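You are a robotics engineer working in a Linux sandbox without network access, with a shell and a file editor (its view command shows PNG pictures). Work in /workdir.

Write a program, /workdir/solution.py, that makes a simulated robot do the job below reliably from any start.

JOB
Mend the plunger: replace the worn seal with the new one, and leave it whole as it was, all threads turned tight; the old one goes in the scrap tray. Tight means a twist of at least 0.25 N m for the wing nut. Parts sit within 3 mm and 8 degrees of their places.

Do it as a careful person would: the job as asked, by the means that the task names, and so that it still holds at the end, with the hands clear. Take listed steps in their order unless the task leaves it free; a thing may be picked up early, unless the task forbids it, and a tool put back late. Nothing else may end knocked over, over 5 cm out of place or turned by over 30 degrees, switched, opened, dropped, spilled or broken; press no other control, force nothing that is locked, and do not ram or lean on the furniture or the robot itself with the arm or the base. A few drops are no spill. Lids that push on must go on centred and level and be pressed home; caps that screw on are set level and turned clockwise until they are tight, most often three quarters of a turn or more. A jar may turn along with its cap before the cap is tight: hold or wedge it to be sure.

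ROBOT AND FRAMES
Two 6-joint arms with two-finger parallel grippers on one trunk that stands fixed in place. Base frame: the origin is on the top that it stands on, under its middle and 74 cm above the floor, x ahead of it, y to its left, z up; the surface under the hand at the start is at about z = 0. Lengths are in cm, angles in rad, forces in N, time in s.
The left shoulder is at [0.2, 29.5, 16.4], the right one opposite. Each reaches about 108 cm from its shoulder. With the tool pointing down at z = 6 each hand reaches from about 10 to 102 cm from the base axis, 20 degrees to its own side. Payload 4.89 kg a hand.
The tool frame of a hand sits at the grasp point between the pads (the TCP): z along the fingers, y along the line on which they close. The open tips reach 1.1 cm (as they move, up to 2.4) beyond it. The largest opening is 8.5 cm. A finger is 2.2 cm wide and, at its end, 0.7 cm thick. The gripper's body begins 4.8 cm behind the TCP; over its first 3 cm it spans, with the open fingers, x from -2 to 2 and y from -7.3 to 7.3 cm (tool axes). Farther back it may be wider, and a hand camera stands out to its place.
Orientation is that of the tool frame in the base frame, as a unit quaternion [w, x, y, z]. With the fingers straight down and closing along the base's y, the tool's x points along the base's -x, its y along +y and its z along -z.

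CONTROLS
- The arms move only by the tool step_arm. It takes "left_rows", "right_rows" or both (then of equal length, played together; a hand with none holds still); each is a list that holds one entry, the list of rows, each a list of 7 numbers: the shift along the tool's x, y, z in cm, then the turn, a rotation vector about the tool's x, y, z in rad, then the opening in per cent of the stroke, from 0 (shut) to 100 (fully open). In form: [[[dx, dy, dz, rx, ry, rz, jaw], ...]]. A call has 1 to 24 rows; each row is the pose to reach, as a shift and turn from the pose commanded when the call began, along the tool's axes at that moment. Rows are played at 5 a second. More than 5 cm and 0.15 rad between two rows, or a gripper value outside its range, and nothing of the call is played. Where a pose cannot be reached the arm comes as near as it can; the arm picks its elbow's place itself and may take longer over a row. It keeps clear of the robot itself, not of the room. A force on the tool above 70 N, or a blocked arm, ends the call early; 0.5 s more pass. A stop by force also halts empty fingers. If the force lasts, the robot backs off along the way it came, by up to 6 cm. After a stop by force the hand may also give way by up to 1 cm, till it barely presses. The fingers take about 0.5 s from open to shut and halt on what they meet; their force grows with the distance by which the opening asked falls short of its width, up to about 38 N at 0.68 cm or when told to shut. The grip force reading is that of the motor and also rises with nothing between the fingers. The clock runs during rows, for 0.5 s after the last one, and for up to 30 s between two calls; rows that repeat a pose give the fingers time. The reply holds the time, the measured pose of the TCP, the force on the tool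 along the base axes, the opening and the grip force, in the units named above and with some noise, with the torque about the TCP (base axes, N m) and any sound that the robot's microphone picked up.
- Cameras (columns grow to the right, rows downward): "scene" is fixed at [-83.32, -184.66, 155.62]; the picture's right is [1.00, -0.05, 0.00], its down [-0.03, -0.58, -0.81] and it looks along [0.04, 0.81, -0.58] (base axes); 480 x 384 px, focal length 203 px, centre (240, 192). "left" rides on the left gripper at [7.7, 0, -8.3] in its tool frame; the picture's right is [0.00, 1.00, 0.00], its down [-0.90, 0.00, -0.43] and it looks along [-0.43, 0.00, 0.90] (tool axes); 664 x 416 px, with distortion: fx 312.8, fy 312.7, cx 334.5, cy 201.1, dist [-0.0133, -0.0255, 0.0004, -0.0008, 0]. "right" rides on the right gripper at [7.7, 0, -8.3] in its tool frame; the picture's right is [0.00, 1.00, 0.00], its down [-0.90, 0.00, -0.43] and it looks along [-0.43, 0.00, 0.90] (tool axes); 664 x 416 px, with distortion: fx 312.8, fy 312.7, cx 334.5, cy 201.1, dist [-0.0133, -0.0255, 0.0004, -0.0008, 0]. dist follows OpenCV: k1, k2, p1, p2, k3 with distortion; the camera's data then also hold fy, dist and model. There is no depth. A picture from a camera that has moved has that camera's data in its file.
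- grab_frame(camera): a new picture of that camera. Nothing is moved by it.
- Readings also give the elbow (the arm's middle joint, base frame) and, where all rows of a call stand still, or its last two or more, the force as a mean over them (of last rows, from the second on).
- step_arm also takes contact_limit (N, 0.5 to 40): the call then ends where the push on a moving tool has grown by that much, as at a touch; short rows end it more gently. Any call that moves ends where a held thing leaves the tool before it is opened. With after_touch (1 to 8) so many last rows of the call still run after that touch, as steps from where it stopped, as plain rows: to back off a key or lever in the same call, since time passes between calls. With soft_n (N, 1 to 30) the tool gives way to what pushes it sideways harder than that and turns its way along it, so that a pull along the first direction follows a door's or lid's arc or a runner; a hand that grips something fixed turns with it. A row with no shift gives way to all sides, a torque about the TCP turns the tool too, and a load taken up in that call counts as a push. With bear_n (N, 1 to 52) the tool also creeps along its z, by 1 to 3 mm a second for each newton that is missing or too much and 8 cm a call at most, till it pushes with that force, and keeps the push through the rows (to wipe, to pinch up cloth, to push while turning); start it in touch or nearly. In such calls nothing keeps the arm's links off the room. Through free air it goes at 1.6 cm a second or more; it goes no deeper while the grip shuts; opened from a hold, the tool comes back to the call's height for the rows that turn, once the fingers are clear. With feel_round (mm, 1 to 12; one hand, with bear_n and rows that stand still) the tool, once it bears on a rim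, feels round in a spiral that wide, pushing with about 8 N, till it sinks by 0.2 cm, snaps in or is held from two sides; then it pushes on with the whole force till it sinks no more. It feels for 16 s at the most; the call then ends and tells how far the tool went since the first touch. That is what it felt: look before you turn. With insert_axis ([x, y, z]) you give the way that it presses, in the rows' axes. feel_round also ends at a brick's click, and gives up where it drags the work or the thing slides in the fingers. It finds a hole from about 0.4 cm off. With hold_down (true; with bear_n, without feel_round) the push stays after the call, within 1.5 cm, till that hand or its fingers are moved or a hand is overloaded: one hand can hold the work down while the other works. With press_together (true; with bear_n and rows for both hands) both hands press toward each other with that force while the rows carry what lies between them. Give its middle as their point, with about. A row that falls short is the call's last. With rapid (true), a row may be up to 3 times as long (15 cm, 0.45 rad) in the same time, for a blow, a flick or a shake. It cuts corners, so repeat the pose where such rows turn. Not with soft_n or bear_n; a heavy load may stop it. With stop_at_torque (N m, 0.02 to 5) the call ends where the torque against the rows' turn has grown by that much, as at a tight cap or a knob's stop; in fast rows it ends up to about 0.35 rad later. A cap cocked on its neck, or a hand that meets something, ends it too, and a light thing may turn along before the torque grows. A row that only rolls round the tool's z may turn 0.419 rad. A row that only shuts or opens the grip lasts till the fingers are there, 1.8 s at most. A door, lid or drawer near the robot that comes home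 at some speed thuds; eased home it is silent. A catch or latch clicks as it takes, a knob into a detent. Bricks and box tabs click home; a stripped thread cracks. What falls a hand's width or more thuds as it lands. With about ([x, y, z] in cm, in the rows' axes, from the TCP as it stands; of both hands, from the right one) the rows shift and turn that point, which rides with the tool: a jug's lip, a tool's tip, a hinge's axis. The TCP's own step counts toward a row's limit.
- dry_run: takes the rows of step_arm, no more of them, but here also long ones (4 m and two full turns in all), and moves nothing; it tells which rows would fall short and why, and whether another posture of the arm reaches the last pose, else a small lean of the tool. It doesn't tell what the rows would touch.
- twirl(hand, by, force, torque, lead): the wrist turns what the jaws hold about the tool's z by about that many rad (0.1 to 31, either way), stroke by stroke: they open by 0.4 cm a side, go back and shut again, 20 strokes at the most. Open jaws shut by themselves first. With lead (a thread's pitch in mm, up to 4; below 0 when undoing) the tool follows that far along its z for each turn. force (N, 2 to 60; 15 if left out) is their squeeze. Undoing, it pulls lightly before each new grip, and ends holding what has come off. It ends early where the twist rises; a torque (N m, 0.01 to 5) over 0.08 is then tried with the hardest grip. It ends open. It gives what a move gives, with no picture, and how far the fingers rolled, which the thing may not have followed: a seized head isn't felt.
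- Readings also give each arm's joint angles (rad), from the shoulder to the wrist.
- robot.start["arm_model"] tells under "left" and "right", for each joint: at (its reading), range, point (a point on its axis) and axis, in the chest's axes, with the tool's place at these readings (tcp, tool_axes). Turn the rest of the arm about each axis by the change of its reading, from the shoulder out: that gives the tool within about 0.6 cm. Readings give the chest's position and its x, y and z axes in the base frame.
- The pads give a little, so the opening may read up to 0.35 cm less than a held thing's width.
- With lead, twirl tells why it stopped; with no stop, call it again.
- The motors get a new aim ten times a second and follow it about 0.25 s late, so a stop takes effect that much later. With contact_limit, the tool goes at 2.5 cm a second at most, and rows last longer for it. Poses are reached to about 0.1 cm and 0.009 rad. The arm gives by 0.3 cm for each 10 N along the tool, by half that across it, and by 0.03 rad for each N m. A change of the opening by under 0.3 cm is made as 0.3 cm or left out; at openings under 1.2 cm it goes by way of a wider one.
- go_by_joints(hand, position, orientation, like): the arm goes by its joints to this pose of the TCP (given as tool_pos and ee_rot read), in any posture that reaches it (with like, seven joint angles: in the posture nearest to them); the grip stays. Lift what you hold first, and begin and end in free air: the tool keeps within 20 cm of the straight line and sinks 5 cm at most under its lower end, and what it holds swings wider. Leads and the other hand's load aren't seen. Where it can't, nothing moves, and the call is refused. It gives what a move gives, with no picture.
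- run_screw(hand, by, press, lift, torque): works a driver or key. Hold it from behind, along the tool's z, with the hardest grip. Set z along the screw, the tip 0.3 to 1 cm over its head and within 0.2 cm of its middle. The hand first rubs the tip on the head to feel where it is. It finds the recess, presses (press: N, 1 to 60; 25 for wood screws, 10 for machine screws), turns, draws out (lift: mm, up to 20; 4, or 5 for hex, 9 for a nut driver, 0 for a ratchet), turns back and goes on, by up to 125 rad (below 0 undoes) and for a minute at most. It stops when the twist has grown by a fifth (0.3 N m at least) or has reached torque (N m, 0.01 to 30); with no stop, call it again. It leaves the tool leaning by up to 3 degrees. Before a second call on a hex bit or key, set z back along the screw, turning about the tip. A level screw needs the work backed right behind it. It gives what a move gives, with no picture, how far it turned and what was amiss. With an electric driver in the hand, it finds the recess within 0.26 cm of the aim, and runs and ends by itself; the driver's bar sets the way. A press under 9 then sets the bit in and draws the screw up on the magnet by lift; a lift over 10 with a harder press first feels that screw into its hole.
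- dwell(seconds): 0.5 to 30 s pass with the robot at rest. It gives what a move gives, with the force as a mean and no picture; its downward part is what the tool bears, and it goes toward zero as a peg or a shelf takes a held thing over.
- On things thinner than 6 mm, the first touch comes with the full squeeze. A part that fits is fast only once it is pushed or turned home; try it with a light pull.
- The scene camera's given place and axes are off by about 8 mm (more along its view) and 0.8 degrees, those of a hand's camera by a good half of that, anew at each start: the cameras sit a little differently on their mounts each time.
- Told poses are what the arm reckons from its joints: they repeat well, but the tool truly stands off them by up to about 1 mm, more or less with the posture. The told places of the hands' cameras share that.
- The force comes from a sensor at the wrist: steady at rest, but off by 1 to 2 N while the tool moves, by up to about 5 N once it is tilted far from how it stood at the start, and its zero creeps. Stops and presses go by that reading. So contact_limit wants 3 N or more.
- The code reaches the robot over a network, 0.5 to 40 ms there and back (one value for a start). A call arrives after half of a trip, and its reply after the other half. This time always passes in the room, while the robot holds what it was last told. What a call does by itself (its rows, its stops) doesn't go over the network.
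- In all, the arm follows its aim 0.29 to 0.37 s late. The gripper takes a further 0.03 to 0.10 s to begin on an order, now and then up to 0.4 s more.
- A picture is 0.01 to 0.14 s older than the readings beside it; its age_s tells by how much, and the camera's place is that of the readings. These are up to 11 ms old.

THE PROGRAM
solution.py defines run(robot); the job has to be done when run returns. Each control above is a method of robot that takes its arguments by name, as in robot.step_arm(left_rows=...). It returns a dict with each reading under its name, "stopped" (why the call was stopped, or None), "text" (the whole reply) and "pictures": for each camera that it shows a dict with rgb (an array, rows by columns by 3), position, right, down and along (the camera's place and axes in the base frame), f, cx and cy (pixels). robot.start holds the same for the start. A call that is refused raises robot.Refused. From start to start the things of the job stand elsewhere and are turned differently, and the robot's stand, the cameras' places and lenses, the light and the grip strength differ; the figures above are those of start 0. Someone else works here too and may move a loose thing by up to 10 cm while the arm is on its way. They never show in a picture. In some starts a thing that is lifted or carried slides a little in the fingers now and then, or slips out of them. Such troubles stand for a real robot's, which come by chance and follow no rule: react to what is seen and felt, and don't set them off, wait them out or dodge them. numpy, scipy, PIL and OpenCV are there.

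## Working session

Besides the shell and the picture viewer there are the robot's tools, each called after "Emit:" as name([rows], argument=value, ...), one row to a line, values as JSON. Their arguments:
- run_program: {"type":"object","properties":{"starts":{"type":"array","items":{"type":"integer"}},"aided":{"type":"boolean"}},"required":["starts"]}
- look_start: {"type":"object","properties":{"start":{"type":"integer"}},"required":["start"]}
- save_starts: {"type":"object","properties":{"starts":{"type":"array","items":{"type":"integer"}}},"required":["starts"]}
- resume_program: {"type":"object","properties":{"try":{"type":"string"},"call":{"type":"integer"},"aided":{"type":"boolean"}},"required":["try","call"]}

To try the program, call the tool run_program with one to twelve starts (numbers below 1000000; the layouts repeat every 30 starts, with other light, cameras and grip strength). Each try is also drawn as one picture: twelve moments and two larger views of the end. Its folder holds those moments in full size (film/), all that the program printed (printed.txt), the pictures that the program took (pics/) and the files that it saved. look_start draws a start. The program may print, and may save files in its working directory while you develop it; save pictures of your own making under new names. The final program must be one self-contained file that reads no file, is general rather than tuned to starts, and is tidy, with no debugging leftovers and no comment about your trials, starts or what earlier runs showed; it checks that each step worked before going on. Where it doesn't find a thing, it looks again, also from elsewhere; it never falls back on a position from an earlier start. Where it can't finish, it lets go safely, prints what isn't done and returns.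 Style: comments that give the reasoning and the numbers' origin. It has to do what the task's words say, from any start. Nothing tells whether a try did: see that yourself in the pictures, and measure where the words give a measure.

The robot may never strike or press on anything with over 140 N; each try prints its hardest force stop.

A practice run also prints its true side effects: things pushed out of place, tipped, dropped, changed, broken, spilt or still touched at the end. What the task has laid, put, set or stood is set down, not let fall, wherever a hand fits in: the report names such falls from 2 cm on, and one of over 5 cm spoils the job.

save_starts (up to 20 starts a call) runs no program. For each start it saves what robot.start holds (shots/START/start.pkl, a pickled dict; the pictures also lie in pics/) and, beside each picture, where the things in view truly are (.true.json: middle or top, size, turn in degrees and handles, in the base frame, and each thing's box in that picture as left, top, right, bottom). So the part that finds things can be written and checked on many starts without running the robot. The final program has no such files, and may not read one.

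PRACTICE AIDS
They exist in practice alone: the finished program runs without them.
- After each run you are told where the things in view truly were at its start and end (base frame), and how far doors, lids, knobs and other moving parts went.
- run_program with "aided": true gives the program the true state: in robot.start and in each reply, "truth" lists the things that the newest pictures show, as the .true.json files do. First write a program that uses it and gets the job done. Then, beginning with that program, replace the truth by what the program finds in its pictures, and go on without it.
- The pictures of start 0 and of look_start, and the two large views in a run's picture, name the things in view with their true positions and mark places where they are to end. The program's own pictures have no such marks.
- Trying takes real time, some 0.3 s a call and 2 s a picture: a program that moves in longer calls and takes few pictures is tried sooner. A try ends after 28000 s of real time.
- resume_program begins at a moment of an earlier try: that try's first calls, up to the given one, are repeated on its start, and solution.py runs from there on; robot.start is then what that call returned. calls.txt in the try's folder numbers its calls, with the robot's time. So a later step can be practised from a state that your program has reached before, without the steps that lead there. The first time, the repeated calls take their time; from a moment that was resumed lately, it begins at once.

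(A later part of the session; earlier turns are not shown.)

```bash
cd /workdir; cat src/d_job.py
```

```text
# ---------------------------------------------------------------- the job

class Lost(Trouble):
    """The part has left the fingers."""


OVER_ROD = 20.5         # TCP height at which the open fingers and any held part clear the whole plunger
HOVER = 7.0             # the last look at a part is from so far over its grip
PLAY = 1.6              # the jaws open so much wider than a part
WINGS_FREE = 7.5        # opening at which the fingers swing clear of the wings
PUSHING = 3.6           # opening at which the fingers' edges meet the wings, 0.9 rad from straight
GOOD = 0.5              # edge match: true fits give 0.6 to 0.9, wood and other parts under 0.4
TIGHT = 0.45            # N m; the task's 0.25 with room for the sensor's noise and the nut's settling
SURVEY = [camera_at((23, -3, 53), 0, -0.25), camera_at((25, 20, 50), 0.3, -0.25),
          camera_at((28, -24, 50), 0, -0.35), camera_at((42, 0, 53), 0, -0.25)]
AHEAD = [camera_at((15, -14, 50), 0, 0.35), camera_at((20, 5, 55), 0, 0.15)]


class Job:
    def __init__(self, robot):
        self.robot = robot
        self.arm, self.idle = Arm(robot, "right"), Arm(robot, "left")
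        self.mount = np.zeros(6)
        self.leaflet = self.rod = self.tray = None
        # The tips go as deep as what lies below allows, less 0.2 cm for the arm's error. At the
        # lowest seal it is the palm that sets the limit, 4.8 cm behind the TCP and over the rod's end.
        self.stack = [Part("lower seal", SEAL, 5.2, 0.55, 6.6), Part("spacer", SPACER, 4.08, 1.45, 7.0),
                      Part("upper seal", SEAL, 5.2, 0.35, 9.8), Part("follower", FOLLOWER, 3.0, 1.4, 10.2),
                      Part("wing nut", NUT, 2.27, 0.22, 12.8)]
        self.nut = self.stack[-1]
        self.new = Part("new seal", SEAL, 5.2, 0.55, 6.6)
        self.parts = self.stack + [self.new]
        self.worn = None
        self.held = None            # the part in the fingers
        self.hold = None            # its foot and its axes in the tool frame
        self.todo = []

    # ---- the room

    def plunger_shape(self):
        return Shape.stacked([(ROD, 0)] + [(part.shape, part.seat) for part in self.stack])

    def blocks(self, but=None, stack=True):
        blocks = list(ROBOT_BLOCKS)
        if self.leaflet is not None:
            blocks.append(self.leaflet)
        if self.tray is not None:
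            blocks += tray_blocks(*self.tray)
        if self.rod is not None:
            blocks += [Block.post(self.rod, 4.3, 4.3), Block.post(self.rod, 5.8, 1.0)]     # the clamp and its lugs
            if stack:
                top = max([6.6] + [part.seat + part.shape.height for part in self.stack])
                blocks += [Block.post(self.rod, 2.8, top), Block.post(self.rod, 0.8, ROD_TOP)]
        return blocks + [Block.post(part.place, part.shape.radius, part.place[2] + part.shape.height)
                         for part in self.parts if part.place is not None and part is not but]

    def skin(self, gap):
        """The hand with what it holds, in the tool frame."""
        points = hand_points(gap)
        if self.held:
            foot, axes = self.hold
            a = np.arange(12) * np.pi / 6
            rim = np.c_[np.cos(a), np.sin(a), 0 * a] * self.held.shape.radius
            points = np.vstack([points, foot + rim @ axes.T, foot + (rim + self.held.shape.height * Z) @ axes.T])
        return points

    @staticmethod
    def room(poses, skin, blocks):
        """The least clearance on the straight ways through the poses."""
        along = [poses[0]]
        for a, b in zip(poses, poses[1:]):
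            n = a.steps_to(b, 2.0, 0.2)
            along += [a.toward(b, (i + 1) / n) for i in range(n)]
        return min(clearance(skin @ pose.axes.T + pose.p, blocks) for pose in along)

    def route(self, goal):
        """Up, across and down, as low as is clear, if need be bowed away from the mast; None if there is no way."""
        start, skin, blocks = self.arm.pose, self.skin(self.arm.gap), self.blocks()
        need = min(1.5, *(self.room([pose], skin, blocks) - 0.2 for pose in (start, goal)))
        for rise, bow in sorted(itertools.product(range(0, 32, 4), (0, 10)), key=sum):
            z = max(start.p[2], goal.p[2]) + rise
            middle = start.toward(goal, 0.5).at_height(z)
            way = [start.at_height(z), *[middle._replace(p=middle.p + bow * X)] * (bow > 0), goal.at_height(z), goal]
            if self.room([start] + way, skin, blocks) >= need:
                return way
        return None

    def follow(self, way):
        for pose in way:
            if self.arm.pose.steps_to(pose, 0.3, 0.03) > 1:
                self.arm.move(pose, speed=3.0 if self.held else 4.5)
                self.check_grip()

    def travel(self, goal, then=()):
        """Goes there, provided the arm can also reach the poses that are to follow."""
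        way = self.route(goal)
        if way is None or not self.arm.can_reach(way + list(then)):
            return False
        self.follow(way)
        return True

    def yaws(self, place, first=0.0, step=np.pi / 12):
        middle = wrist_middle(place)
        return [yaw for yaw in first + span(3 * np.pi, step) if abs(yaw - middle) < WRIST_RANGE]

    def approach(self, poses, gap, blocks, hover):
        """Goes over the best of these poses: with room round the hand, upright, and turning little."""
        skin, ranked = self.skin(gap), []
        for pose in poses:
            room = self.room([pose, hover(pose)], skin, blocks)
            if room > 0.3:
                ranked.append((3 * max(0, 1.6 - room) + 6 * abs(pose.lean) + 0.15 * abs(pose.yaw - self.arm.pose.yaw)
                               + 0.2 * abs(pose.yaw - wrist_middle(pose.p)), len(ranked), pose))
        for _, _, pose in sorted(ranked)[:80]:
            if self.travel(hover(pose), [pose.raised(-0.5)]):
                return pose
        return None

    # ---- looking

    def look(self):
        view = View(self.robot.grab_frame(camera="right")["pictures"]["right"], self.mount)
        view.hand = self.arm.position, self.arm.axes, self.arm.gap
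        return view

    def make_room(self):
        """Both hands start higher than anything on the bench. The left arm swings round to the back, high
        up and close to its base, which turns its shoulder away from the bench."""
        self.arm.opening = STROKE
        self.idle.move(self.idle.pose.at_height(45.0))
        for heading in np.linspace(0, 2.6, 4):
            self.idle.move(Pose(LEFT_BASE + turn(Z * heading) @ (46, -13.3, 58), heading))
        self.arm.move(self.arm.pose.at_height(45.0))

    def survey(self):
        """Finds the leaflet, the plunger and the tray, from further places if the first look misses one."""
        self.leaflet_views = []
        for pose in [AHEAD[0], SURVEY[0], AHEAD[1]]:
            self.arm.move(pose)
            self.leaflet_views.append(self.look())
            if len(self.leaflet_views) > 1 and self.place_leaflet():
                break
        else:       # with no leaflet to steer round, nothing is in the way
            self.leaflet = None
        view = self.leaflet_views[1]
        for pose in SURVEY[1:] + [None]:
            fit = find_plunger(view, self.plunger_shape(), self.blocks())
            if fit and fit.match > 0.42:
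                self.rod = fit.place
                return
            if pose:
                self.arm.move(pose)
                view = self.look()
        raise Trouble("the plunger was not found")

    def place_leaflet(self):
        foot, heading, contrast = find_leaflet(self.leaflet_views)
        self.leaflet = leaflet_block(foot, heading)
        return contrast > 0.12      # 0.25 is the most; a wrong place gives about half of a true one

    def calibrate(self):
        """Looks at the plunger from all round: the camera's error turns with the hand, the rod stays."""
        sightings, views = [], []
        for shift, z, yaw, reach in (((0, 0), 30, 0, 2.0), ((0, 0), OVER_ROD, 0, 1.2), ((0, 0), OVER_ROD, np.pi / 2, 1.2),
                                     ((3, 7), OVER_ROD, np.pi / 2, 0.7), ((0, 0), OVER_ROD, -np.pi / 2, 0.7)):
            if self.travel(Pose(self.rod + (*shift, z), yaw)):
                view = self.look()
                fit = fit_plunger(view, self.plunger_shape(), self.rod, reach)
                if fit.match > GOOD:
                    sightings.append((view, (fit.place + 11 * Z - view.eye) @ view.axes))
                    views.append(view)
                    self.mount, self.rod, misfit = solve_mount(sightings)
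        if len(sightings) < 3 or misfit > 4:
            raise Trouble("the plunger could not be measured")
        for view in self.leaflet_views:
            view.remount(self.mount)
        if self.leaflet is not None:
            self.place_leaflet()

        # The worn seal has gone black; a sound one is as warm in colour as the new one.
        def warmth(seal):
            walls = [view.sample(view.colours, self.rod + (seal.seat + 0.7) * Z + np.array(
                [turn(Z * a) @ (view.eye - self.rod) * (1, 1, 0) for a in span(0.9, 0.1)])
                * 2.6 / flat_distance(view.eye, self.rod)) for view in views if flat_distance(view.eye, self.rod) > 6]
            return np.median(np.concatenate(walls)[:, WARM])
        self.worn = min((part for part in self.stack if part.shape is SEAL), key=warmth)
        self.new.seat, self.new.tips = self.worn.seat, self.worn.tips
        self.see_wings(views[-1], self.nut.seat)

    def see_wings(self, view, height):
        fit = fit_standing(view, NUT, self.rod + height * Z, 0.0)
        if fit.match > 0.4:
            self.nut.axes = fit.axes
        return fit.match > 0.4

    def see_tray(self, view):
        found = find_tray(view)
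        if found and found[2] > 0.6:
            self.tray = found[:2]
            return True
        return False

    def see_part(self, view, part):
        """Looks for a loose part in one picture, first where it was."""
        others = [other.place for other in self.parts if other is not part and other.place is not None]
        spots = [] if part.place is None else [part.place]
        for search in (False, True):
            if search:
                spots = loose_spots(view, self.blocks(but=part))
            fits = [fit_standing(view, part.shape, spot, 1.8) for spot in spots]
            fits = [fit for fit in fits if fit.match > GOOD and all(flat_distance(fit.place, p) > 2.5 for p in others)]
            if fits:
                fit = max(fits, key=lambda fit: fit.match)
                part.place, part.axes = fit.place, fit.axes
                return True
        return False

    def search(self, what, sees, near=None):
        """Looks from over the place where a thing last was, then over the whole bench."""
        nearby = [] if near is None else [camera_at(near + (0, 0, 40), 0, -0.3)]
        for pose in nearby + SURVEY:
            if self.travel(pose) and sees(self.look()):
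                return
        raise Trouble(f"the {what} was not found")

    def search_part(self, part):
        near, part.place = part.place, None
        self.search(part.name, lambda view: self.see_part(view, part), near)

    # ---- holding

    def close_on(self, part, foot):
        """Shuts 1 cm under the width, which gives the full grip; the pads give by up to 0.35 cm."""
        self.arm.grip(part.width - 1.0)
        if not -0.45 < self.arm.gap - part.width < 0.25:
            return False
        axes = self.arm.axes
        self.held, self.hold = part, ((foot - self.arm.position) @ axes * (1, 0, 1), axes.T @ part.axes)
        return True

    def release(self, opening):
        self.arm.grip(opening)
        self.held = self.hold = None

    def check_grip(self):
        if self.held and self.arm.gap < self.held.width - 0.6:
            part, self.held, self.hold = self.held, None, None
            part.place = None
            raise Lost(f"the {part.name} slipped out")

    def check_hold(self):
        """Measures how the part lies in the fingers now, since it may have slid on the way."""
        self.check_grip()
        view = self.look()
        tcp, axes, _ = view.hand
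        foot = tcp + axes @ self.hold[0]
        fit = best_fit(view, self.held.shape, [(foot, axes @ self.hold[1])], np.outer(span(0.9, 0.05) + 0.5, -Z))
        if fit.match > 0.4 and np.linalg.norm(fit.place - foot) > 0.3:
            self.hold = (fit.place - tcp) @ axes, self.hold[1]
        return view

    def grip_pose(self, part, foot, yaw, lean=0.0):
        """The middle of the pads' last 1.2 cm goes on the part's axis; a leaning tip's corner clears the bench."""
        height = max(part.tips + 0.6, 0.22 + 0.6 * np.cos(lean) + 1.1 * abs(np.sin(lean)))
        return Pose(foot + height * Z - attitude(yaw, lean) @ Z * (tip(part.width) - 0.6), yaw, lean)

    def carry_pose(self, foot, yaw):
        """The pose that puts the held part upright with its foot there."""
        up = self.hold[1][:, 2]
        lean = np.arctan2(-up[0], -up[2])
        return Pose(foot - attitude(yaw, lean) @ self.hold[0], yaw, lean)

    def set_down(self, pose):
        """Lowers the held part till the bench takes it, and only then lets go."""
        part = self.held
        early = self.arm.feel(pose.raised(0.6), 0.4)
        touched = early or self.arm.feel(pose.raised(-0.8), 0.1, limit=4.0)
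        self.check_grip()
        if not touched or self.arm.position[2] > pose.p[2] + 1.2:
            self.arm.move(pose.raised(HOVER))
            return False
        axes = self.arm.axes
        part.place = (self.arm.position + axes @ self.hold[0]) * (1, 1, 0)
        part.axes = axes @ self.hold[1]
        part.axes = turn(Z * part.heading)
        self.release(part.width + PLAY)
        self.arm.move(self.arm.pose.raised(HOVER), speed=2.0)
        return True

    def free_spots(self, avoid):
        """Places on the bench with room for the open hand, where it can stand upright, near the plunger."""
        spots = grid(np.arange(12, 55, 1.5), np.arange(-45, 28, 1.5), [0])
        spots = spots[flat_distance(spots, RIGHT_BASE) > 30]     # nearer in, the arm's own base is in the way
        blocks = self.blocks() + [Block.post(spot, 2, 3) for spot in avoid]
        blocks.append(Block.box(self.tray[0], *TRAY[:2] / 2, 0, TRAY[2], self.tray[1]))
        room = np.min([block.distance_across(spots) for block in blocks], 0)
        score = np.minimum(room, 9.0) - 0.1 * flat_distance(spots, self.rod)
        return spots[score.argmax()]

    def lay_down(self):
        part, avoid = self.held, []
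        for _ in range(6):
            spot = self.free_spots(avoid)
            avoid.append(spot)
            pose = self.approach([self.carry_pose(spot, yaw) for yaw in self.yaws(spot)], part.width + PLAY,
                                 self.blocks(), lambda pose: pose.raised(4.0))
            if pose:
                self.check_hold()
                if self.set_down(self.carry_pose(spot, pose.yaw)):
                    return
        raise Trouble(f"no place was found for the {part.name}")

    def pick_up(self, part):
        """Takes a part from the bench with the hand upright; from a cramped place it is first moved into the open."""
        for _ in range(10):
            if part.place is None:
                self.search_part(part)
            opening = part.width + PLAY
            self.arm.opening = opening
            yaws = self.yaws(part.place)
            if part.shape.wing:     # the pads need the hub's flanks, between the wings
                yaws = [yaw for yaw in self.yaws(part.place, part.heading) if abs(wrap(yaw - part.heading, np.pi)) < 0.3]
            poses = [self.grip_pose(part, part.place, yaw, lean) for yaw in yaws for lean in (0, -0.25, 0.25, -0.5, 0.5, -0.7)]
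            pose = self.approach(poses, opening, self.blocks(but=part), lambda pose: pose.raised(HOVER))
            if pose is None:
                raise Trouble(f"the {part.name} lies where the hand cannot get at it")
            before, heading = part.place, part.heading
            if not self.see_part(self.look(), part):
                self.search_part(part)
                continue
            if flat_distance(before, part.place) > 0.8 or part.shape.wing and abs(wrap(part.heading - heading, np.pi)) > 0.2:
                continue
            pose = self.grip_pose(part, part.place, pose.yaw, pose.lean)
            self.arm.move(pose.raised(3.5))
            if self.arm.feel(pose, 0.3) or not self.close_on(part, part.place):
                self.release(opening)
                self.arm.move(pose.raised(HOVER), speed=2.0)
                continue
            part.place = None
            self.arm.move(pose.raised(4.0), speed=1.5)
            self.check_grip()
            if pose.lean == 0:
                return
            self.lay_down()
        raise Trouble(f"the {part.name} could not be picked up")

    # ---- on the rod

    def take_off(self, part):
        """Draws the top part off the rod."""
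        foot, opening = self.rod + part.seat * Z, part.width + PLAY
        self.arm.opening = opening
        pose = self.approach([self.grip_pose(part, foot, yaw) for yaw in self.yaws(self.rod)], opening,
                             self.blocks(stack=False), lambda pose: pose.at_height(OVER_ROD))
        if pose is None:
            raise Trouble("the hand cannot get at the plunger")
        self.arm.move(pose.at_height(OVER_ROD - 2))
        if self.arm.feel(pose.raised(1.5), 0.4) or self.arm.feel(pose, 0.2) or not self.close_on(part, foot):
            self.release(opening)
            self.arm.move(pose.at_height(OVER_ROD), speed=2.0)
            raise Trouble(f"the {part.name} could not be gripped")
        self.draw_off()

    def slide(self, height):
        """Moves the held part along the rod. Its bore has 0.1 cm of play, so where it catches on an edge
        of the thread it is eased back and tried that much to each side in turn."""
        start = self.arm.pose
        back = 0.15 * np.sign(start.p[2] - height)
        for side in (0 * Y, Y, -Y, X, -X):
            line = start._replace(p=start.p + 0.12 * start.axes @ side)
            if side.any():
                self.arm.feel(line.at_height(self.arm.pose.p[2] + back), 0.1, limit=15.0)
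            caught = self.arm.feel(line.at_height(height), 0.2 if side.any() else 0.4, limit=15.0)
            self.check_grip()
            if not caught:
                return True
        return False

    def draw_off(self):
        if not self.slide(OVER_ROD):
            raise Trouble(f"the {self.held.name} sticks on the rod")
        self.stack.remove(self.held)

    def over_rod(self, yaws):
        """Brings the held part upright and centred to 0.6 cm over the rod's end; gives the pose that touches it."""
        end = self.rod + ROD_TOP * Z
        pose = self.approach([self.carry_pose(self.rod + self.held.seat * Z, yaw) for yaw in yaws], self.held.width + PLAY,
                             self.blocks(stack=False), lambda pose: pose.at_height(OVER_ROD))
        if pose is None:
            raise Trouble("the hand cannot get at the plunger")
        self.check_hold()
        pose = self.carry_pose(end, pose.yaw)
        self.arm.move(pose.raised(1.8))
        self.arm.feel(pose.raised(0.6), 0.2)
        return pose

    def put_on(self, part):
        pose = self.over_rod(self.yaws(self.rod))
        if self.arm.feel(pose.raised(-1.2), 0.1, limit=4.0):
            self.check_grip()
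            self.arm.play([self.arm.pose] * 3, bear_n=5.0, feel_round=5.0)
            self.arm.resync()
        seat = pose.p[2] - ROD_TOP + part.seat
        if self.arm.position[2] > seat + 0.6:
            self.slide(seat + 0.5)
        touched = self.arm.feel(self.arm.pose.at_height(seat - 0.7), 0.1, limit=10.0)
        self.check_grip()
        if not touched or not -0.4 < self.arm.position[2] - seat < 1.0:
            self.slide(OVER_ROD)
            return False
        self.release(part.width + PLAY)
        self.stack.append(part)
        self.arm.move(self.arm.pose.at_height(OVER_ROD), speed=2.0)
        return True

    # ---- the wing nut

    def sweeps(self, yaws, angle):
        """Those of the yaws from which the wrist and the room allow a stroke by that angle, the best first."""
        skin, blocks, middle = self.skin(WINGS_FREE), self.blocks(stack=False), wrist_middle(self.rod)
        low = self.grip_pose(self.nut, self.rod + self.nut.seat * Z, 0.0)
        fine = [yaw for yaw in yaws if abs(yaw + angle - middle) < WRIST_RANGE
                and self.room([low._replace(yaw=yaw), low._replace(yaw=yaw + angle)], skin, blocks) > 1.0]
        return sorted(fine, key=lambda yaw: abs(yaw + angle / 2 - middle))

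    def threaded(self):
        """A pull of 0.3 cm meets 6 to 10 N while the thread holds, and next to none once the nut is free."""
        before = self.arm.force[2]
        self.arm.nudge(0.3 * Z)
        pull = before - self.arm.force[2]
        self.arm.nudge(-0.3 * Z)
        return pull > 3.0

    def regrip_nut(self, angle):
        self.release(WINGS_FREE)
        self.arm.nudge(angle=angle, rate=0.4)
        if not self.close_on(self.nut, self.arm.position - (self.nut.tips + tip(self.nut.width)) * Z):
            raise Trouble("the fingers missed the wing nut's hub")

    def undo_nut(self):
        """Half turns by the hub, rising with the thread, until a light pull lifts the nut."""
        nut, foot = self.nut, self.rod + self.nut.seat * Z
        self.arm.opening = WINGS_FREE
        for yaw in self.sweeps(self.yaws(self.rod, nut.heading, np.pi), np.pi):
            pose = self.grip_pose(nut, foot, yaw)
            if self.travel(pose.at_height(OVER_ROD), [pose, pose._replace(yaw=yaw + np.pi)]):
                break
        else:
            raise Trouble("the hand has no room to turn the wing nut")
        self.arm.move(pose.raised(3.0))
        if self.arm.feel(pose, 0.3) or not self.close_on(nut, foot):
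            raise Trouble("the fingers missed the wing nut's hub")
        for stroke in range(2 * self.strokes()):
            self.arm.nudge(PITCH / 2 * Z, np.pi)
            if stroke > self.strokes() - 5 and not self.threaded():
                self.arm.resync()
                return self.draw_off()
            self.regrip_nut(-np.pi)
        raise Trouble("the wing nut does not come off")

    def strokes(self):
        return int(np.ceil(2 * (ROD_TOP - self.nut.seat) / PITCH))

    def do_up_nut(self):
        """Starts the nut on the thread and runs it down in half turns until the twist rises."""
        nut = self.nut
        pose = self.over_rod(self.sweeps(self.yaws(self.rod), -np.pi)[:3])
        self.arm.feel(pose.raised(-0.4), 0.1, limit=4.0)
        self.check_grip()
        for stroke in range(2 * self.strokes()):
            seated = self.arm.nudge(-PITCH / 2 * Z, -np.pi, rate=0.2, stop_at_torque=0.15)
            if stroke == 0 and not self.threaded():
                self.arm.resync()
                self.arm.feel(self.arm.pose.at_height(OVER_ROD), 0.4, limit=15.0)
                return False
            if seated:
                break
            self.regrip_nut(np.pi)
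        nut.axes = self.arm.axes @ self.hold[1]
        self.release(WINGS_FREE)
        self.stack.append(nut)
        self.arm.resync()
        self.arm.move(self.arm.pose.at_height(OVER_ROD), speed=2.0)
        return True

    def tighten(self):
        """The hub slips in the pads at about 0.3 N m, so for the last bit the fingers' edges push the wings."""
        for _ in range(6):
            if not self.see_wings(self.look(), self.nut.seat):
                raise Trouble("the wing nut is not down on the follower")
            self.arm.opening = PUSHING
            for yaw in self.sweeps(self.yaws(self.rod, self.nut.heading - 0.4, np.pi), -1.4):
                pose = Pose(self.rod + (self.nut.seat + 0.5 + tip(PUSHING)) * Z, yaw)
                if self.travel(pose.at_height(OVER_ROD), [pose, pose._replace(yaw=yaw - 1.4)]):
                    break
            else:
                raise Trouble("the hand has no room to tighten the wing nut")
            self.arm.move(pose.raised(2.8))
            twist = 0.0
            if not self.arm.feel(pose, 0.3):
                zero = self.arm.twist
                self.arm.nudge(angle=-0.9, rate=0.05, stop_at_torque=0.12)
                while twist < TIGHT and self.arm.pose.yaw > yaw - 1.4:
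                    self.arm.nudge(angle=-0.025)
                    twist = self.arm.twist - zero
                self.arm.nudge(angle=0.3)
            self.arm.resync()
            self.arm.move(self.arm.pose.at_height(OVER_ROD), speed=2.0)
            if twist >= TIGHT:
                return
        raise Trouble("the wing nut did not get tight")

    # ---- the scrap tray

    def scrap(self):
        part = self.held
        for _ in range(6):
            middle, heading = self.tray
            foot = middle + TRAY_FLOOR * Z
            pose = self.approach([self.carry_pose(foot, yaw) for yaw in self.yaws(middle, heading)], part.width + 1.0,
                                 self.blocks(), lambda pose: pose.raised(12.0))
            if pose is None:
                raise Trouble("the hand cannot get at the scrap tray")
            if not self.see_tray(self.check_hold()):
                self.search("scrap tray", self.see_tray, middle)
            elif flat_distance(middle, self.tray[0]) < 1.0 and abs(wrap(heading - self.tray[1], np.pi)) < 0.15:
                pose = self.carry_pose(self.tray[0] + TRAY_FLOOR * Z, pose.yaw)
                self.arm.move(pose.raised(4.0), speed=2.5)
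                if self.set_down(pose):
                    return
        raise Trouble("the worn seal could not be set in the scrap tray")

    def run(self):
        self.make_room()
        self.survey()
        self.calibrate()
        view = self.leaflet_views[1]
        if not self.see_tray(view):
            self.search("scrap tray", self.see_tray)
        if not self.see_part(view, self.new):
            self.search_part(self.new)
        above = self.stack[self.stack.index(self.worn) + 1:]
        self.undo_nut()
        self.lay_down()
        for part in above[-2::-1]:
            self.take_off(part)
            self.lay_down()
        self.take_off(self.worn)
        self.scrap()
        for part in [self.new] + above:
            for _ in range(4):
                self.pick_up(part)
                if self.do_up_nut() if part is self.nut else self.put_on(part):
                    break
                self.lay_down()
            else:
                raise Trouble(f"the {part.name} does not go on")
        self.tighten()
        self.arm.move(self.arm.pose.at_height(30))
        self.look()


def run(robot):
    Job(robot).run()
```

```bash
cd /workdir; cat dev/wrap.py dev/build.sh dev/sum.sh dev/last.sh dev/h.py dev/unrec.py dev/t4.py dev/t10.py; ls; ls data | head -100
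```

```text
# ======== development wrapper (not part of the final program)
import pickle, traceback, time as _time
np.set_printoptions(precision=2, suppress=True, linewidth=200)
LOG = open('log.txt', 'w'); REC = []; STATE = dict(truth={}, n=0, t=0, tag=[])
def log(*a): print(f"[{STATE['n']} {STATE['t']:.0f}]", *a, file=LOG, flush=True)
def true_name(job, part):
    return {'lower seal': 'worn seal', 'upper seal': 'seal', 'spacer': 'brass spacer'}.get(part.name, part.name)
class Spy:
    def __init__(s, robot): s.r, s.start, s.Refused = robot, robot.start, robot.Refused
    def __getattr__(s, name):
        def call(**kw):
            out = getattr(s.r, name)(**kw); STATE['n'] += 1; STATE['t'] = out.get('time', STATE['t']); STATE['last'] = out
            if name == 'dry_run':
                if 'fall short' in out['text']: log('  dry:', out['text'][:150].replace('\n', ' '))
            elif name != 'grab_frame':
                extra = [l for l in out['text'].split('\n') if l and not l.startswith(('left', 'right', 'chest', 'head', 'time', 'stopped'))]
                if out['stopped'] or extra: log('  stop:', (out['stopped'] or '').replace('stopped in ', '').replace('(right hand): the force on the tool changed by as much as was asked', 'touch')[:60], out['right_tool_pos'], out['right_contact_force'], 'gap', out['right_finger_gap'], *extra)
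                print(STATE['n'], STATE['t'], STATE['tag'][-1:], out['right_tool_pos'], out.get('right_mean force', out['right_contact_force']), out['right_wrist_torque'], out['right_finger_gap'], out['right_finger_force'], file=CALLS, flush=True)
            for t in out.get('truth') or []:
                if 'centre' in t:
                    old = STATE['truth'].get(t['name']); j = STATE.get('job')
                    if name == 'grab_frame' and old and j and np.linalg.norm(np.subtract(old['centre'], t['centre'])) > .25 and old['centre'][2] < 2.5 and not (j.held and true_name(j, j.held) == t['name']) and t['centre'][2] < 2.5:
                        log('  MOVED', t['name'], old['centre'], '->', t['centre'], old['yaw'], t['yaw'], t['tilt'])
                    STATE['truth'][t['name']] = t
            return out
        return call
CALLS = open('calls_dev.txt', 'w')
def traced(name):
    f = getattr(Job, name)
    def g(s, *a, **k):
        STATE['tag'].append(name); lab = ' '.join(x.name for x in a if isinstance(x, Part))
        log(name, lab)
        try:
            out = f(s, *a, **k)
            if out is False: log(name, '-> False')
            return out
        finally: STATE['tag'].pop()
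    setattr(Job, name, g)
for _n in TRACE if 'TRACE' in globals() else 'survey calibrate undo_nut lay_down take_off scrap pick_up put_on do_up_nut tighten search set_down'.split():
    traced(_n)
_look = Job.look
def look(s):
    v = _look(s); out = STATE['last']; p = dict(out['pictures']['right']); p['rgb'] = cv2.imencode('.png', p['rgb'])[1].tobytes()
    REC.append(dict(tag=STATE['tag'][-1] if STATE['tag'] else '', n=STATE['n'], pic=p, pos=s.arm.position, rot=s.arm.axes, gap=s.arm.gap, truth=out.get('truth'), mount=s.mount, rod=s.rod,
                    held=s.held and s.held.name, hold=s.hold, stack=[q.name for q in s.stack], places={q.name: q.place for q in s.parts}, tray=s.tray,
                    leaflet=s.leaflet and (s.leaflet.normals, s.leaflet.offsets)))
    STATE['now'] = {t['name']: t for t in out.get('truth') or [] if 'centre' in t}
    return v
Job.look = look
_see = Job.see_part
def see_part(s, view, part):
    ok = _see(s, view, part); t = STATE['truth'].get(true_name(s, part))
    log('  see', part.name, ok, part.place, f'pic {len(REC) - 1}', *(('err', (part.place - t['centre'])[:2], 'tilt', t['tilt']) if t and ok else ('true', t)))
    return ok
Job.see_part = see_part
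_hold = Job.check_hold
def check_hold(s):
    h0 = s.hold; v = _hold(s); t = STATE['now'].get(true_name(s, s.held)); A = s.arm.axes
    c = s.arm.position + A @ (s.hold[0] + s.hold[1][:, 2] * s.held.shape.height / 2)
    tilt = np.degrees(np.arccos(np.clip((A @ s.hold[1])[2, 2], -1, 1)))
    log('  hold', s.held.name, f'pic {len(REC) - 1}', 'slid', s.hold[0] - h0[0], 'tilt %.1f' % tilt, *(('| err', (c - t['centre']) @ A, 'true tilt', t['tilt'], 'SLIP' if np.linalg.norm(c - t['centre']) > .3 or t['tilt'] > 3 or s.hold is not h0 else '') if t else ('UNSEEN',)))
    return v
Job.check_hold = check_hold
_appr = Job.approach
def approach(s, *a, **k):
    p = _appr(s, *a, **k); log('  approach', p and (p.p, round(p.yaw, 2), round(p.lean, 2))); return p
Job.approach = approach
_cal = Job.calibrate
def calibrate(s):
    _cal(s); log('  mount', s.mount * (1, 1, 1, 57, 57, 57), 'rod', s.rod, 'worn', s.worn.name, 'wings', round(np.degrees(s.nut.heading)))
Job.calibrate = calibrate
_close = Job.close_on
def close_on(s, part, foot):
    ok = _close(s, part, foot)
    if not ok: log('  close failed', part.name, s.arm.gap)
    if ok and REFPICS and STATE['tag'][-1] in ('take_off', 'pick_up'): STATE['tag'].append('ref'); s.look(); STATE['tag'].pop()
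    return ok
Job.close_on = close_on
REFPICS = True
_init = Job.__init__
def init(s, robot): _init(s, robot); STATE['job'] = s
Job.__init__ = init
_run = run
def run(robot):
    try: _run(Spy(robot)); log('END')
    except Exception as e:
        log('FAIL', traceback.format_exc()[-900:]); print('FAIL', repr(e)[:100])
        try: STATE['job'].look(); log(STATE['now'])
        except Exception: pass
    pickle.dump(REC, open('rec.pkl', 'wb'))
cd /workdir; cat src/a_geom.py src/b_eyes.py src/c_arm.py src/d_job.py > src/final.py; cat src/final.py dev/wrap.py > solution.py; python -c "import ast;ast.parse(open('solution.py').read())"
# summary of the last batch's logs
cd /workdir; N=${1:-$(ls -d runs/* | tail -1 | sed 's/runs\/\([0-9]*\)_.*/\1/')}
for d in $(ls -d runs/${N}_* | sort -t t -k3 -n); do echo "== $d"; mkdir -p data/${d#runs/}; cp $d/rec.pkl $d/log.txt data/${d#runs/}/ 2>/dev/null; grep -E "MOVED|SLIP|UNSEEN|False|FAIL|Error|Trouble|Lost|END|None|failed|search|dry:|since|sound|heard|NOTE" $d/log.txt | cut -c1-${2:-200} | awk '!(/dry:/ && c++>2)' | head -${3:-25}; done; date
cd /workdir; D=$(ls -d runs/* | tail -1); echo $D; cut -c1-${1:-230} $D/printed.txt; tail -1 $D/calls.txt; ls $D/pics | grep png | tr '\n' ' '; date
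import sys,time; sys.path.insert(0,'dev')
exec(open('src/a_geom.py').read()+open('src/b_eyes.py').read())
from unrec import load
np.set_printoptions(precision=2,suppress=True,linewidth=200)
SH={'lower seal':SEAL,'upper seal':SEAL,'new seal':SEAL,'spacer':SPACER,'follower':FOLLOWER,'wing nut':NUT}
TN={'lower seal':'worn seal','upper seal':'seal','spacer':'brass spacer'}
def V(r,m=None):
    v=View(r['pic'],r['mount'] if m is None else m); v.hand=(r['pos'],r['rot'],r['gap']); return v
def crop(r,v,centre,h,size,fits=(),cols=((0,255,255),(255,0,255))):
    u0=v.project(np.array(centre,float)).astype(int)-h; k=size/2/h
    im=cv2.copyMakeBorder(r['pic']['rgb'],400,400,400,400,0)[u0[1]+400:u0[1]+400+2*h,u0[0]+400:u0[0]+400+2*h]
    im=cv2.resize(im,(size,size),interpolation=cv2.INTER_CUBIC)
    for f,c in zip(fits,cols):
        for p in (v.project(f.points+f.place)-u0+.5)*k-.5: cv2.circle(im,tuple(np.round(p).astype(int)),1,c,-1)
    return im[::-1,::-1].copy()
def sheet(T,cols,out='m.png'):
    T=T+[T[0]*0]*(-len(T)%cols); cv2.imwrite(out,np.vstack([np.hstack(T[i:i+cols]) for i in range(0,len(T),cols)])[...,::-1])
import sys,pickle,cv2,numpy as np,os
from PIL import Image, ImageDraw
def load(d):
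    R=pickle.load(open(d+'/rec.pkl','rb'))
    for r in R:
        r['pic']['rgb']=cv2.imdecode(np.frombuffer(r['pic']['rgb'],np.uint8),1)
    return R
if __name__=='__main__':
    out,cols,sc=sys.argv[1],int(sys.argv[2]),float(sys.argv[3]); tags=sys.argv[4].split(',')
    ims=[]
    for d in sys.argv[5:]:
        for i,r in enumerate(load(d)):
            if r['tag'] in tags or tags==['all']:
                m=Image.fromarray(r['pic']['rgb']).rotate(180); m=m.resize((int(664*sc),int(416*sc)),Image.LANCZOS)
                ImageDraw.Draw(m).text((3,3),f"{d.split('/')[-1]} {i} {r['tag']}",fill=(255,255,0)); ims.append(m)
    w,h=ims[0].size
    W=Image.new('RGB',(cols*w,((len(ims)+cols-1)//cols)*h))
    for i,m in enumerate(ims): W.paste(m,((i%cols)*w,(i//cols)*h))
    W.save(out)
import sys,time; sys.path.insert(0,'dev')
exec(open('src/a_geom.py').read()+open('src/b_eyes.py').read())
from unrec import load
np.set_printoptions(precision=2,suppress=True,linewidth=200)
W=Shape.stacked([(ROD,0),(SEAL,6.6),(SPACER,7),(SEAL,9.8),(FOLLOWER,10.2),(NUT,12.8)])
def V(r,m):
    v=View(r['pic'],m); v.hand=(r['pos'],r['rot'],r['gap']); return v
for s in map(int,sys.argv[1:] or range(30)):
    R=load(f'data/c{s}'); T={}
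    for r in R:
        for t in r['truth']:
            if 'centre' in t: T[t['name']]=t
    t0=time.time()
    X0=np.array([*T['follower']['centre'][:2],0]); m=np.zeros(6)
    foot,h,c=find_leaflet([V(R[0],m),V(R[1],m)]); f=find_plunger(V(R[1],m),W,ROBOT_BLOCKS+[leaflet_block(foot,h)]); e0=f.place-X0; q0=f.match
    S=[]; ms=[]
    rod=f.place
    for k,r in enumerate(R[2:7]):
        v=V(r,m); f=fit_plunger(v,W,rod,2.0 if k<1 else 1.2 if k<3 else .6); ms.append(f.match)
        S.append((v,(f.place+11*Z-v.eye)@v.axes)); m,rod,bad=solve_mount(S)
    nf=fit_standing(V(R[3],m),NUT,rod+12.8*Z,0.1)
    foot,h,c=find_leaflet([V(R[0],m),V(R[1],m)]); L=T['leaflet']; lh=np.radians(L['yaw']+90); lf=np.array(L['centre'])*(1,1,0)-turn(Z*lh)@X*9.65
    tr=find_tray(V(R[1],m)); TT=T['scrap tray']
    blocks=ROBOT_BLOCKS+[leaflet_block(foot,h),Block.post(rod,3,15.6),Block.post(rod,4,4),Block.box(tr[0],7.5,6,-5,2.6,tr[1])]
    v=V(R[1],m); sp=loose_spots(v,blocks); fs=sorted([fit_standing(v,SEAL,p,1.8) for p in sp],key=lambda f:-f.match)
    N=np.array(T['new seal']['centre'])*(1,1,0); g=fit_standing(V(R[7],m),SEAL,fs[0].place,1)
    print(s,e0[:2],'P %.2f'%q0,'%.2f'%min(ms),(rod-X0)[:2],'%.1f'%bad,'L %.1f %.2f'%(np.linalg.norm(foot-lf),c),'T',(tr[0]-TT['centre'])[:2],'%.2f %.2f'%(wrap(tr[1]-np.radians(TT['yaw']),np.pi),tr[2]),'N',(fs[0].place-N)[:2],(g.place-N-(rod-X0))[:2],'%.2f'%g.match,m[:3])
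exec(open('dev/h.py').read())
for k in range(30):
    R=load(f'data/c{k}'); T={}
    for r in R:
        for t in r['truth'] or []:
            if 'centre' in t: T[t['name']]=t
    print(k,'rod',T['wing nut']['centre'][:2],'new',T['new seal']['centre'][:2],'tray',T['scrap tray']['centre'][:2],T['scrap tray']['yaw'],'leaf',T['leaflet']['centre'][:2],T['leaflet']['yaw'],'worn',T['worn seal']['centre'][2],[n for n in T if n not in('wing nut','new seal','scrap tray','leaflet','worn seal','seal','follower','brass spacer')])
data
dev
lay.py
m.png
pics
runs
shots
solution.py
src
start0
017_start1
017_start14
017_start28
017_start3
017_start4
017_start9
021_start1
021_start14
021_start18
021_start19
021_start23
021_start28
021_start4
021_start7
c0
c1
c10
c11
c12
c13
c14
c15
c16
c17
c18
c19
c2
c20
c21
c22
c23
c24
c25
c26
c27
c28
c29
c3
c4
c5
c6
c7
c8
c9
r0a
```

```bash
cd /workdir; cat dev/e12.py dev/e11.py dev/e10.py dev/t12.py; python3 dev/t10.py; nproc; free -g
```

```text
def run(robot):
    np.set_printoptions(precision=2,suppress=True)
    j=Job(robot); a=j.arm
    def nut():
        t=[t for t in robot.grab_frame(camera='right')['truth'] if t['name']=='wing nut']; return (t[0]['yaw'],t[0]['centre'][2]) if t else None
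    y0=nut(); print('start',a.pose,y0)
    rod=np.array([30.06,-1.95,0]); a.opening=3.6
    yaw=np.radians(y0[0])-0.4; yaw=a.pose.yaw+wrap(yaw-a.pose.yaw,np.pi)
    pose=Pose(rod+(12.8+.5+tip(3.6))*Z,yaw)
    a.move(pose.at_height(20.5)); a.move(pose.raised(2.8)); a.feel(pose,0.3); zero=a.twist
    a.nudge(angle=-0.35,rate=0.05)
    for k in range(30):
        a.nudge(angle=-0.025); tw=a.twist-zero
        print('cw %.1f %.2f'%(np.degrees(a.pose.yaw),tw),a.gap,nut() if k%2 or tw>.2 else '')
        if tw>0.75: break
    a.nudge(angle=0.3); print('free',nut())
    a.nudge(angle=1.35,rate=0.1)
    for k in range(26):
        a.nudge(angle=0.04); tw=a.twist-zero
        print('ccw %.1f %.2f'%(np.degrees(a.pose.yaw),tw),a.gap,nut() if k%2 else '')
import time
def show(a,l):
    r=a.reading; print(l,r['time'],a.position,np.round(a.force,1),a.gap,r['stopped'],r.get('the right tool went since the first touch'))
def run(robot):
    np.set_printoptions(precision=2,suppress=True)
    a=Arm(robot,'right'); a.opening=4.2; show(a,'start')
    for rep in range(3):
        a.play([a.pose]*3,bear_n=5.0,feel_round=3.0,insert_axis=[0,0,-1]); a.resync(); show(a,'feel')
        if a.position[2]>14.6: break
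    t=[t for t in robot.grab_frame(camera='right')['truth'] if t['name']=='worn seal']; print(t)
import re
def run(robot):
    j=Job(robot); a=j.arm; L=j.idle
    L.move(L.pose.at_height(45))
    for h in (0,.87,1.74,2.6):
        L.move(Pose(np.array([6,42,58.])+turn(Z*h)@(46,-13.3,0),h))
    print('PARK',j.idle.position,j.idle.read('joint angles'),j.idle.read('elbow'))
    a.opening=6.2; a.move(a.pose.at_height(45))
    a.move(Pose(np.array([28.,-8,36]),0.8)); a.move(Pose(np.array([28.,-8,22]),0.8))
    T=[(6,22.1),(2,26),(15.1,22),(12,28),(21.2,31.9),(18,34),(26.9,38.5),(22,42),(38.5,35.4),(30,48),(-3,18),(45,45)]
    for t in T:
        p=np.array([*t,3.0]); m=wrist_middle(p); s=''
        for d in (-1.6,0,1.6):
            g=Pose(p,m+d); legs=[a.pose.toward(g.at_height(16),k/3) for k in (1,2,3)]+[g]
            x=robot.dry_run(**a.rows(legs))['text']; q=re.search(r'\(row (\d): (.*?); short by (.*?) cm',x)
            s+=' | '+(q.group(1)+' '+q.group(2)[-14:]+' '+q.group(3) if q else 'ok')
        print(t,round(m,2),s)
exec(open('dev/h.py').read())
def box(im,v,u0,k,lo,hi,c):
    P=grid(*zip(lo,hi))
    for i in range(8):
        for b in (1,2,4):
            if not i&b:
                q=(v.project(np.linspace(P[i],P[i|b],6))-u0+.5)*k-.5
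                cv2.polylines(im,[np.round(q).astype(np.int32)],False,c,1)
T=[]
for d,idx in [('021_start7',2),('021_start7',4),('021_start7',5),('021_start7',-1),('021_start28',4),('021_start18',-1)]:
    R=load('data/'+d); r=R[idx]; v=V(r,R[-1]['mount']); rod=R[-1]['rod']; h=85; size=520; k=size/2/h
    u0=v.project(rod+(0,0,3)).astype(int)-h
    im=cv2.copyMakeBorder(r['pic']['rgb'],400,400,400,400,0)[u0[1]+400:u0[1]+400+2*h,u0[0]+400:u0[0]+400+2*h]
    im=cv2.resize(im,(size,size),interpolation=cv2.INTER_CUBIC)
    box(im,v,u0,k,rod+(-2.5,-3.5,0),rod+(2.5,3.5,4.0),(0,255,255))
    box(im,v,u0,k,rod+(-1.2,-5.7,0),rod+(1.2,5.7,0.6),(255,0,255))
    box(im,v,u0,k,rod+(-3.2,-2.7,1.3),rod+(-2.5,2.7,2.8),(255,255,0))
    T.append(im[::-1,::-1].copy())
sheet(T,3)
0 rod [30.0, -12.0] new [26.3, -22.6] tray [21.5, 6.0] -77.0 leaf [53.4, -24.2] -78.0 worn 7.4 []
1 rod [30.0, -2.0] new [24.1, -16.7] tray [36.9, 31.3] -89.0 leaf [55.1, -26.4] -95.0 worn 7.4 []
2 rod [30.0, -12.0] new [16.7, -8.0] tray [30.8, 24.2] -115.0 leaf [53.6, -14.3] -109.0 worn 7.4 []
3 rod [30.0, -12.0] new [24.2, -31.6] tray [27.3, 11.5] -97.0 leaf [51.2, -20.0] -100.0 worn 7.4 []
4 rod [15.0, -2.0] new [20.7, -27.0] tray [5.8, 19.1] -60.0 leaf [41.9, -6.5] -83.0 worn 7.4 []
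5 rod [30.0, -7.0] new [24.5, 5.2] tray [29.4, 29.9] -92.0 leaf [48.3, -6.7] -99.0 worn 7.4 []
6 rod [30.0, -2.0] new [24.3, -10.6] tray [23.9, 16.9] -80.0 leaf [53.0, -2.0] -96.0 worn 7.4 []
7 rod [25.0, -7.0] new [9.5, -16.4] tray [30.5, 18.9] -110.0 leaf [46.1, -28.6] -88.0 worn 7.4 []
8 rod [30.0, 3.0] new [20.4, -25.0] tray [32.0, 22.2] -53.0 leaf [55.5, -12.9] -98.0 worn 7.4 []
9 rod [25.0, -12.0] new [34.3, -9.8] tray [24.1, 16.8] -88.0 leaf [51.8, -12.9] -95.0 worn 7.4 []
10 rod [30.0, 3.0] new [26.3, -9.1] tray [38.5, 35.4] -90.0 leaf [52.3, -12.5] -70.0 worn 7.4 []
11 rod [25.0, -7.0] new [34.5, -20.2] tray [18.4, 17.1] -126.0 leaf [53.8, -21.4] -87.0 worn 7.4 []
12 rod [30.0, -7.0] new [25.3, -27.9] tray [34.8, 14.3] -125.0 leaf [54.3, -23.2] -84.0 worn 7.4 []
13 rod [20.0, -7.0] new [19.7, -18.1] tray [13.5, 16.2] -126.0 leaf [46.1, -23.8] -93.0 worn 7.4 []
14 rod [30.0, -12.0] new [15.7, -28.2] tray [43.7, 18.4] -111.0 leaf [57.7, -22.0] -98.0 worn 7.4 []
15 rod [30.0, -2.0] new [23.3, -25.3] tray [38.9, 23.3] -68.0 leaf [54.9, -25.7] -72.0 worn 7.4 []
16 rod [30.0, -2.0] new [30.0, -20.9] tray [23.5, 21.4] -115.0 leaf [55.7, -12.0] -94.0 worn 7.4 []
17 rod [25.0, -7.0] new [26.8, -18.5] tray [40.7, 14.9] -108.0 leaf [51.6, -23.3] -99.0 worn 7.4 []
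18 rod [30.0, 3.0] new [20.9, 2.3] tray [26.9, 38.5] -105.0 leaf [49.7, -4.1] -79.0 worn 7.4 []
19 rod [15.0, 3.0] new [13.0, -22.2] tray [6.0, 22.1] -68.0 leaf [39.0, -1.4] -100.0 worn 7.4 []
20 rod [20.0, -12.0] new [28.8, -5.5] tray [32.1, 12.3] -91.0 leaf [48.5, -30.8] -87.0 worn 7.4 []
21 rod [30.0, -12.0] new [21.1, -23.4] tray [43.1, 22.6] -88.0 leaf [48.4, -32.6] -94.0 worn 7.4 []
22 rod [25.0, 3.0] new [33.6, -15.6] tray [15.1, 22.0] -105.0 leaf [52.3, -7.5] -95.0 worn 7.4 []
23 rod [20.0, -12.0] new [7.5, -13.5] tray [29.2, -7.2] 96.0 leaf [48.7, -25.4] -93.0 worn 7.4 []
24 rod [30.0, -12.0] new [22.0, -10.1] tray [43.1, 21.7] -81.0 leaf [49.9, -20.8] -84.0 worn 7.4 []
25 rod [25.0, -7.0] new [34.1, -4.8] tray [27.1, 11.9] -69.0 leaf [49.4, -32.0] -99.0 worn 7.4 []
26 rod [30.0, 3.0] new [36.8, 9.6] tray [34.2, 29.4] -53.0 leaf [56.9, -17.8] -97.0 worn 7.4 []
27 rod [25.0, -2.0] new [17.4, -11.5] tray [39.2, 16.1] -54.0 leaf [51.8, -20.4] -77.0 worn 7.4 []
28 rod [20.0, -2.0] new [10.1, -2.9] tray [21.2, 31.9] -98.0 leaf [44.1, -22.1] -72.0 worn 7.4 []
29 rod [30.0, 3.0] new [17.3, -10.2] tray [24.7, 21.8] -104.0 leaf [60.0, -9.0] -91.0 worn 7.4 []
2
               total        used        free      shared  buff/cache   available
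Mem:               3           0           3           0           0           3
Swap:              0           0           0
```

```bash
cd /workdir; ls runs; ls runs/021_start1; cat runs/021_start1/log.txt | cut -c1-170 | head -120
```

```text
002_start1
004_start3
005_start3
006_start3
007_start3
008_start3
009_start3
010_start3
011_start3
012_start3
013_start0
013_start1
013_start19
013_start2
013_start20
013_start4
014_start10
014_start11
014_start12
014_start13
014_start14
014_start15
014_start3
014_start5
014_start6
014_start7
014_start8
014_start9
015_start16
015_start17
015_start18
015_start21
015_start22
015_start23
015_start24
015_start25
015_start26
015_start27
015_start28
015_start29
016_start0
017_start1
017_start14
017_start28
017_start3
017_start4
017_start9
018_start4
019_start4
020_start4
021_start1
021_start14
021_start18
021_start19
021_start23
021_start28
021_start4
021_start7
022_start7
023_start1
calls.txt
calls_dev.txt
film
film.png
log.txt
pics
printed.txt
rec.pkl
solution.py
[6 19] survey 
[10 25] calibrate 
[27 53]   mount [ 0.58  0.15  0.28  0.02  0.18 -0.21] rod [30.1  -1.92  0.  ] worn lower seal wings 90
[27 53]   see new seal True [ 24.35 -16.5    0.  ] pic 6 err [0.25 0.2 ] tilt 0
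[27 53] undo_nut 
[85 188] lay_down 
[88 193]   approach (array([36.  , 11.99,  2.63]), np.float64(1.05), np.float64(-0.01))
[89 193]   hold wing nut pic 7 slid [0. 0. 0.] tilt 0.1 | err [ 0.15 -0.02 -0.31] true tilt 0 SLIP
[89 193] set_down 
[91 198]   stop: row 6 touch; the commanded pose now lies on the row's line,  [36.03, 11.98, 2.98] [0.7, 0.3, 1.2] gap 2.24
[93 202] take_off follower
[96 206]   approach (array([30.1 , -1.92, 13.97]), np.float64(0.79), 0.0)
[102 218] lay_down 
[105 223]   approach (array([24.02, 12.02,  3.7 ]), np.float64(0.79), np.float64(0.0))
[106 223]   hold follower pic 9 slid [0. 0. 0.] tilt 0.2 | err [-0.19 -0.   -0.06] true tilt 0 
[106 223] set_down 
[108 228]   stop: row 9 touch; the commanded pose now lies on the row's line,  [23.97, 11.97, 3.72] [0.3, -0.1, 0.2] gap 2.99
[110 232] take_off upper seal
[113 236]   approach (array([30.1 , -1.92, 12.22]), np.float64(0.79), 0.0)
[119 249] lay_down 
[122 255]   approach (array([ 36.05, -16.47,   2.42]), np.float64(0.52), np.float64(0.01))
[123 255]   hold upper seal pic 11 slid [0. 0. 0.] tilt 0.1 | err [-0.1   0.01 -0.01] true tilt 0 
[123 255] set_down 
[125 260]   stop: row 9 touch; the commanded pose now lies on the row's line,  [36.09, -16.44, 2.42] [0.7, 0.1, 0.3] gap 5.2
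[127 264] take_off spacer
[130 268]   approach (array([30.1 , -1.92, 10.7 ]), np.float64(0.52), 0.0)
[137 284] lay_down 
[140 289]   approach (array([46.44,  5.97,  3.7 ]), np.float64(0.52), np.float64(0.0))
[141 289]   hold spacer pic 13 slid [0. 0. 0.] tilt 0.3 | err [-0.15  0.01  0.04] true tilt 0 
[141 289] set_down 
[143 295]   stop: row 10 touch; the commanded pose now lies on the row's line, [46.44, 5.92, 3.69] [0.4, 0.6, -2.2] gap 4.05
[145 298] take_off lower seal
[148 303]   approach (array([30.1 , -1.92,  9.22]), np.float64(0.52), 0.0)
[155 320] scrap 
[158 327]   approach (array([37.1 , 31.08,  2.97]), np.float64(0.01), np.float64(-0.0))
[159 327]   hold lower seal pic 15 slid [0. 0. 0.] tilt 0.5 | err [-0.11  0.01  0.04] true tilt 0 
[160 329] set_down 
[162 334]   stop: row 9 touch; the commanded pose now lies on the row's line,  [37.03, 31.34, 3.01] [0.7, -0.5, 1.2] gap 5.17
[164 338] pick_up new seal
[168 346]   approach (array([ 24.35, -16.5 ,   2.62]), np.float64(0.52), 0)
[169 346]   see new seal True [ 24.16 -16.66   0.  ] pic 16 err [0.05 0.04] tilt 0
[174 354] put_on new seal
[177 360]   approach (array([30.07, -1.93,  9.22]), np.float64(0.52), np.float64(0.0))
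[178 360]   hold new seal pic 18 slid [0. 0. 0.] tilt 0.1 | err [-0.1   0.02 -0.03] true tilt 0 
[183 374]   stop: row 10 touch; the commanded pose now lies on the row's line, [30.07, -1.91, 9.22] [-0.1, 0.1, 0.9] gap 5.2
[185 378] pick_up spacer
[188 384]   approach (array([46.5 ,  5.97,  3.7 ]), np.float64(0.52), 0)
[189 384]   see spacer True [46.49  5.98  0.  ] pic 19 err [0.09 0.08] tilt 0
[194 392] put_on spacer
[197 398]   approach (array([30.13, -1.89, 10.66]), np.float64(0.52), np.float64(-0.0))
[198 398]   hold spacer pic 21 slid [0. 0. 0.] tilt 0.2 | err [-0.13 -0.04 -0.02] true tilt 0 
[203 412]   stop: row 10 touch; the commanded pose now lies on the row's line, [30.15, -1.91, 10.66] [0.3, 0.4, -2.2] gap 4.05
[205 416] pick_up upper seal
[208 421]   approach (array([ 36.05, -16.48,   2.42]), np.float64(0.52), 0)
[209 421]   see upper seal True [ 36.06 -16.47   0.  ] pic 22 err [0.06 0.03] tilt 0
[214 429] put_on upper seal
[217 434]   approach (array([30.1 , -1.91, 12.27]), np.float64(0.52), np.float64(0.0))
[218 434]   hold upper seal pic 24 slid [0. 0. 0.] tilt 0.5 | err [-0.15 -0.   -0.01] true tilt 0 
[223 448]   stop: row 12 touch; the commanded pose now lies on the row's line, [30.15, -1.87, 12.25] [0.7, -0.3, 0.7] gap 5.2
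[225 451] pick_up follower
[228 456]   approach (array([23.96, 11.93,  3.77]), np.float64(0.79), 0)
[229 456]   see follower True [23.98 11.92  0.  ] pic 25 err [0.08 0.12] tilt 0
[234 465] put_on follower
[237 470]   approach (array([30.08, -1.93, 13.95]), np.float64(0.79), np.float64(-0.0))
[238 470]   hold follower pic 27 slid [0. 0. 0.] tilt 0.3 | err [-0.15  0.04  0.03] true tilt 0 
[243 483]   stop: row 11 touch; the commanded pose now lies on the row's line, [30.1, -1.95, 13.95] [1.3, -1.0, 0.5] gap 2.99
[245 486] pick_up wing nut
[248 490]   approach (array([36.04, 11.99,  2.64]), np.float64(0.78), 0)
[249 490]   see wing nut True [36.19 12.17  0.  ] pic 28 err [0.09 0.07] tilt 0
[250 490]   approach (array([36.19, 12.17,  2.64]), np.float64(0.77), 0)
[251 490]   see wing nut True [36.19 12.17  0.  ] pic 29 err [0.09 0.07] tilt 0
[256 500] do_up_nut 
[259 506]   approach (array([30.07, -1.87, 15.52]), np.float64(2.09), np.float64(-0.0))
[260 506]   hold wing nut pic 31 slid [0. 0. 0.] tilt 0.7 | err [-0.12 -0.01  0.02] true tilt 1 
[263 512]   stop: row 8 touch; the commanded pose now lies on the row's line,  [29.97, -1.91, 16.53] [-0.4, -0.9, -0.6] gap 2.24
[310 641]   stop: row 3 (right hand): the torque grew by the amount asked; the [29.98, -1.85, 15.52] [-0.3, -0.9, 0.4] gap 2.24
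[312 644] tighten 
[318 653]   stop: row 13 (right hand): the torque grew by the amount asked; th [30.04, -2.0, 15.61] [0.2, -0.9, -0.5] gap 3.64
[327 666] END
```

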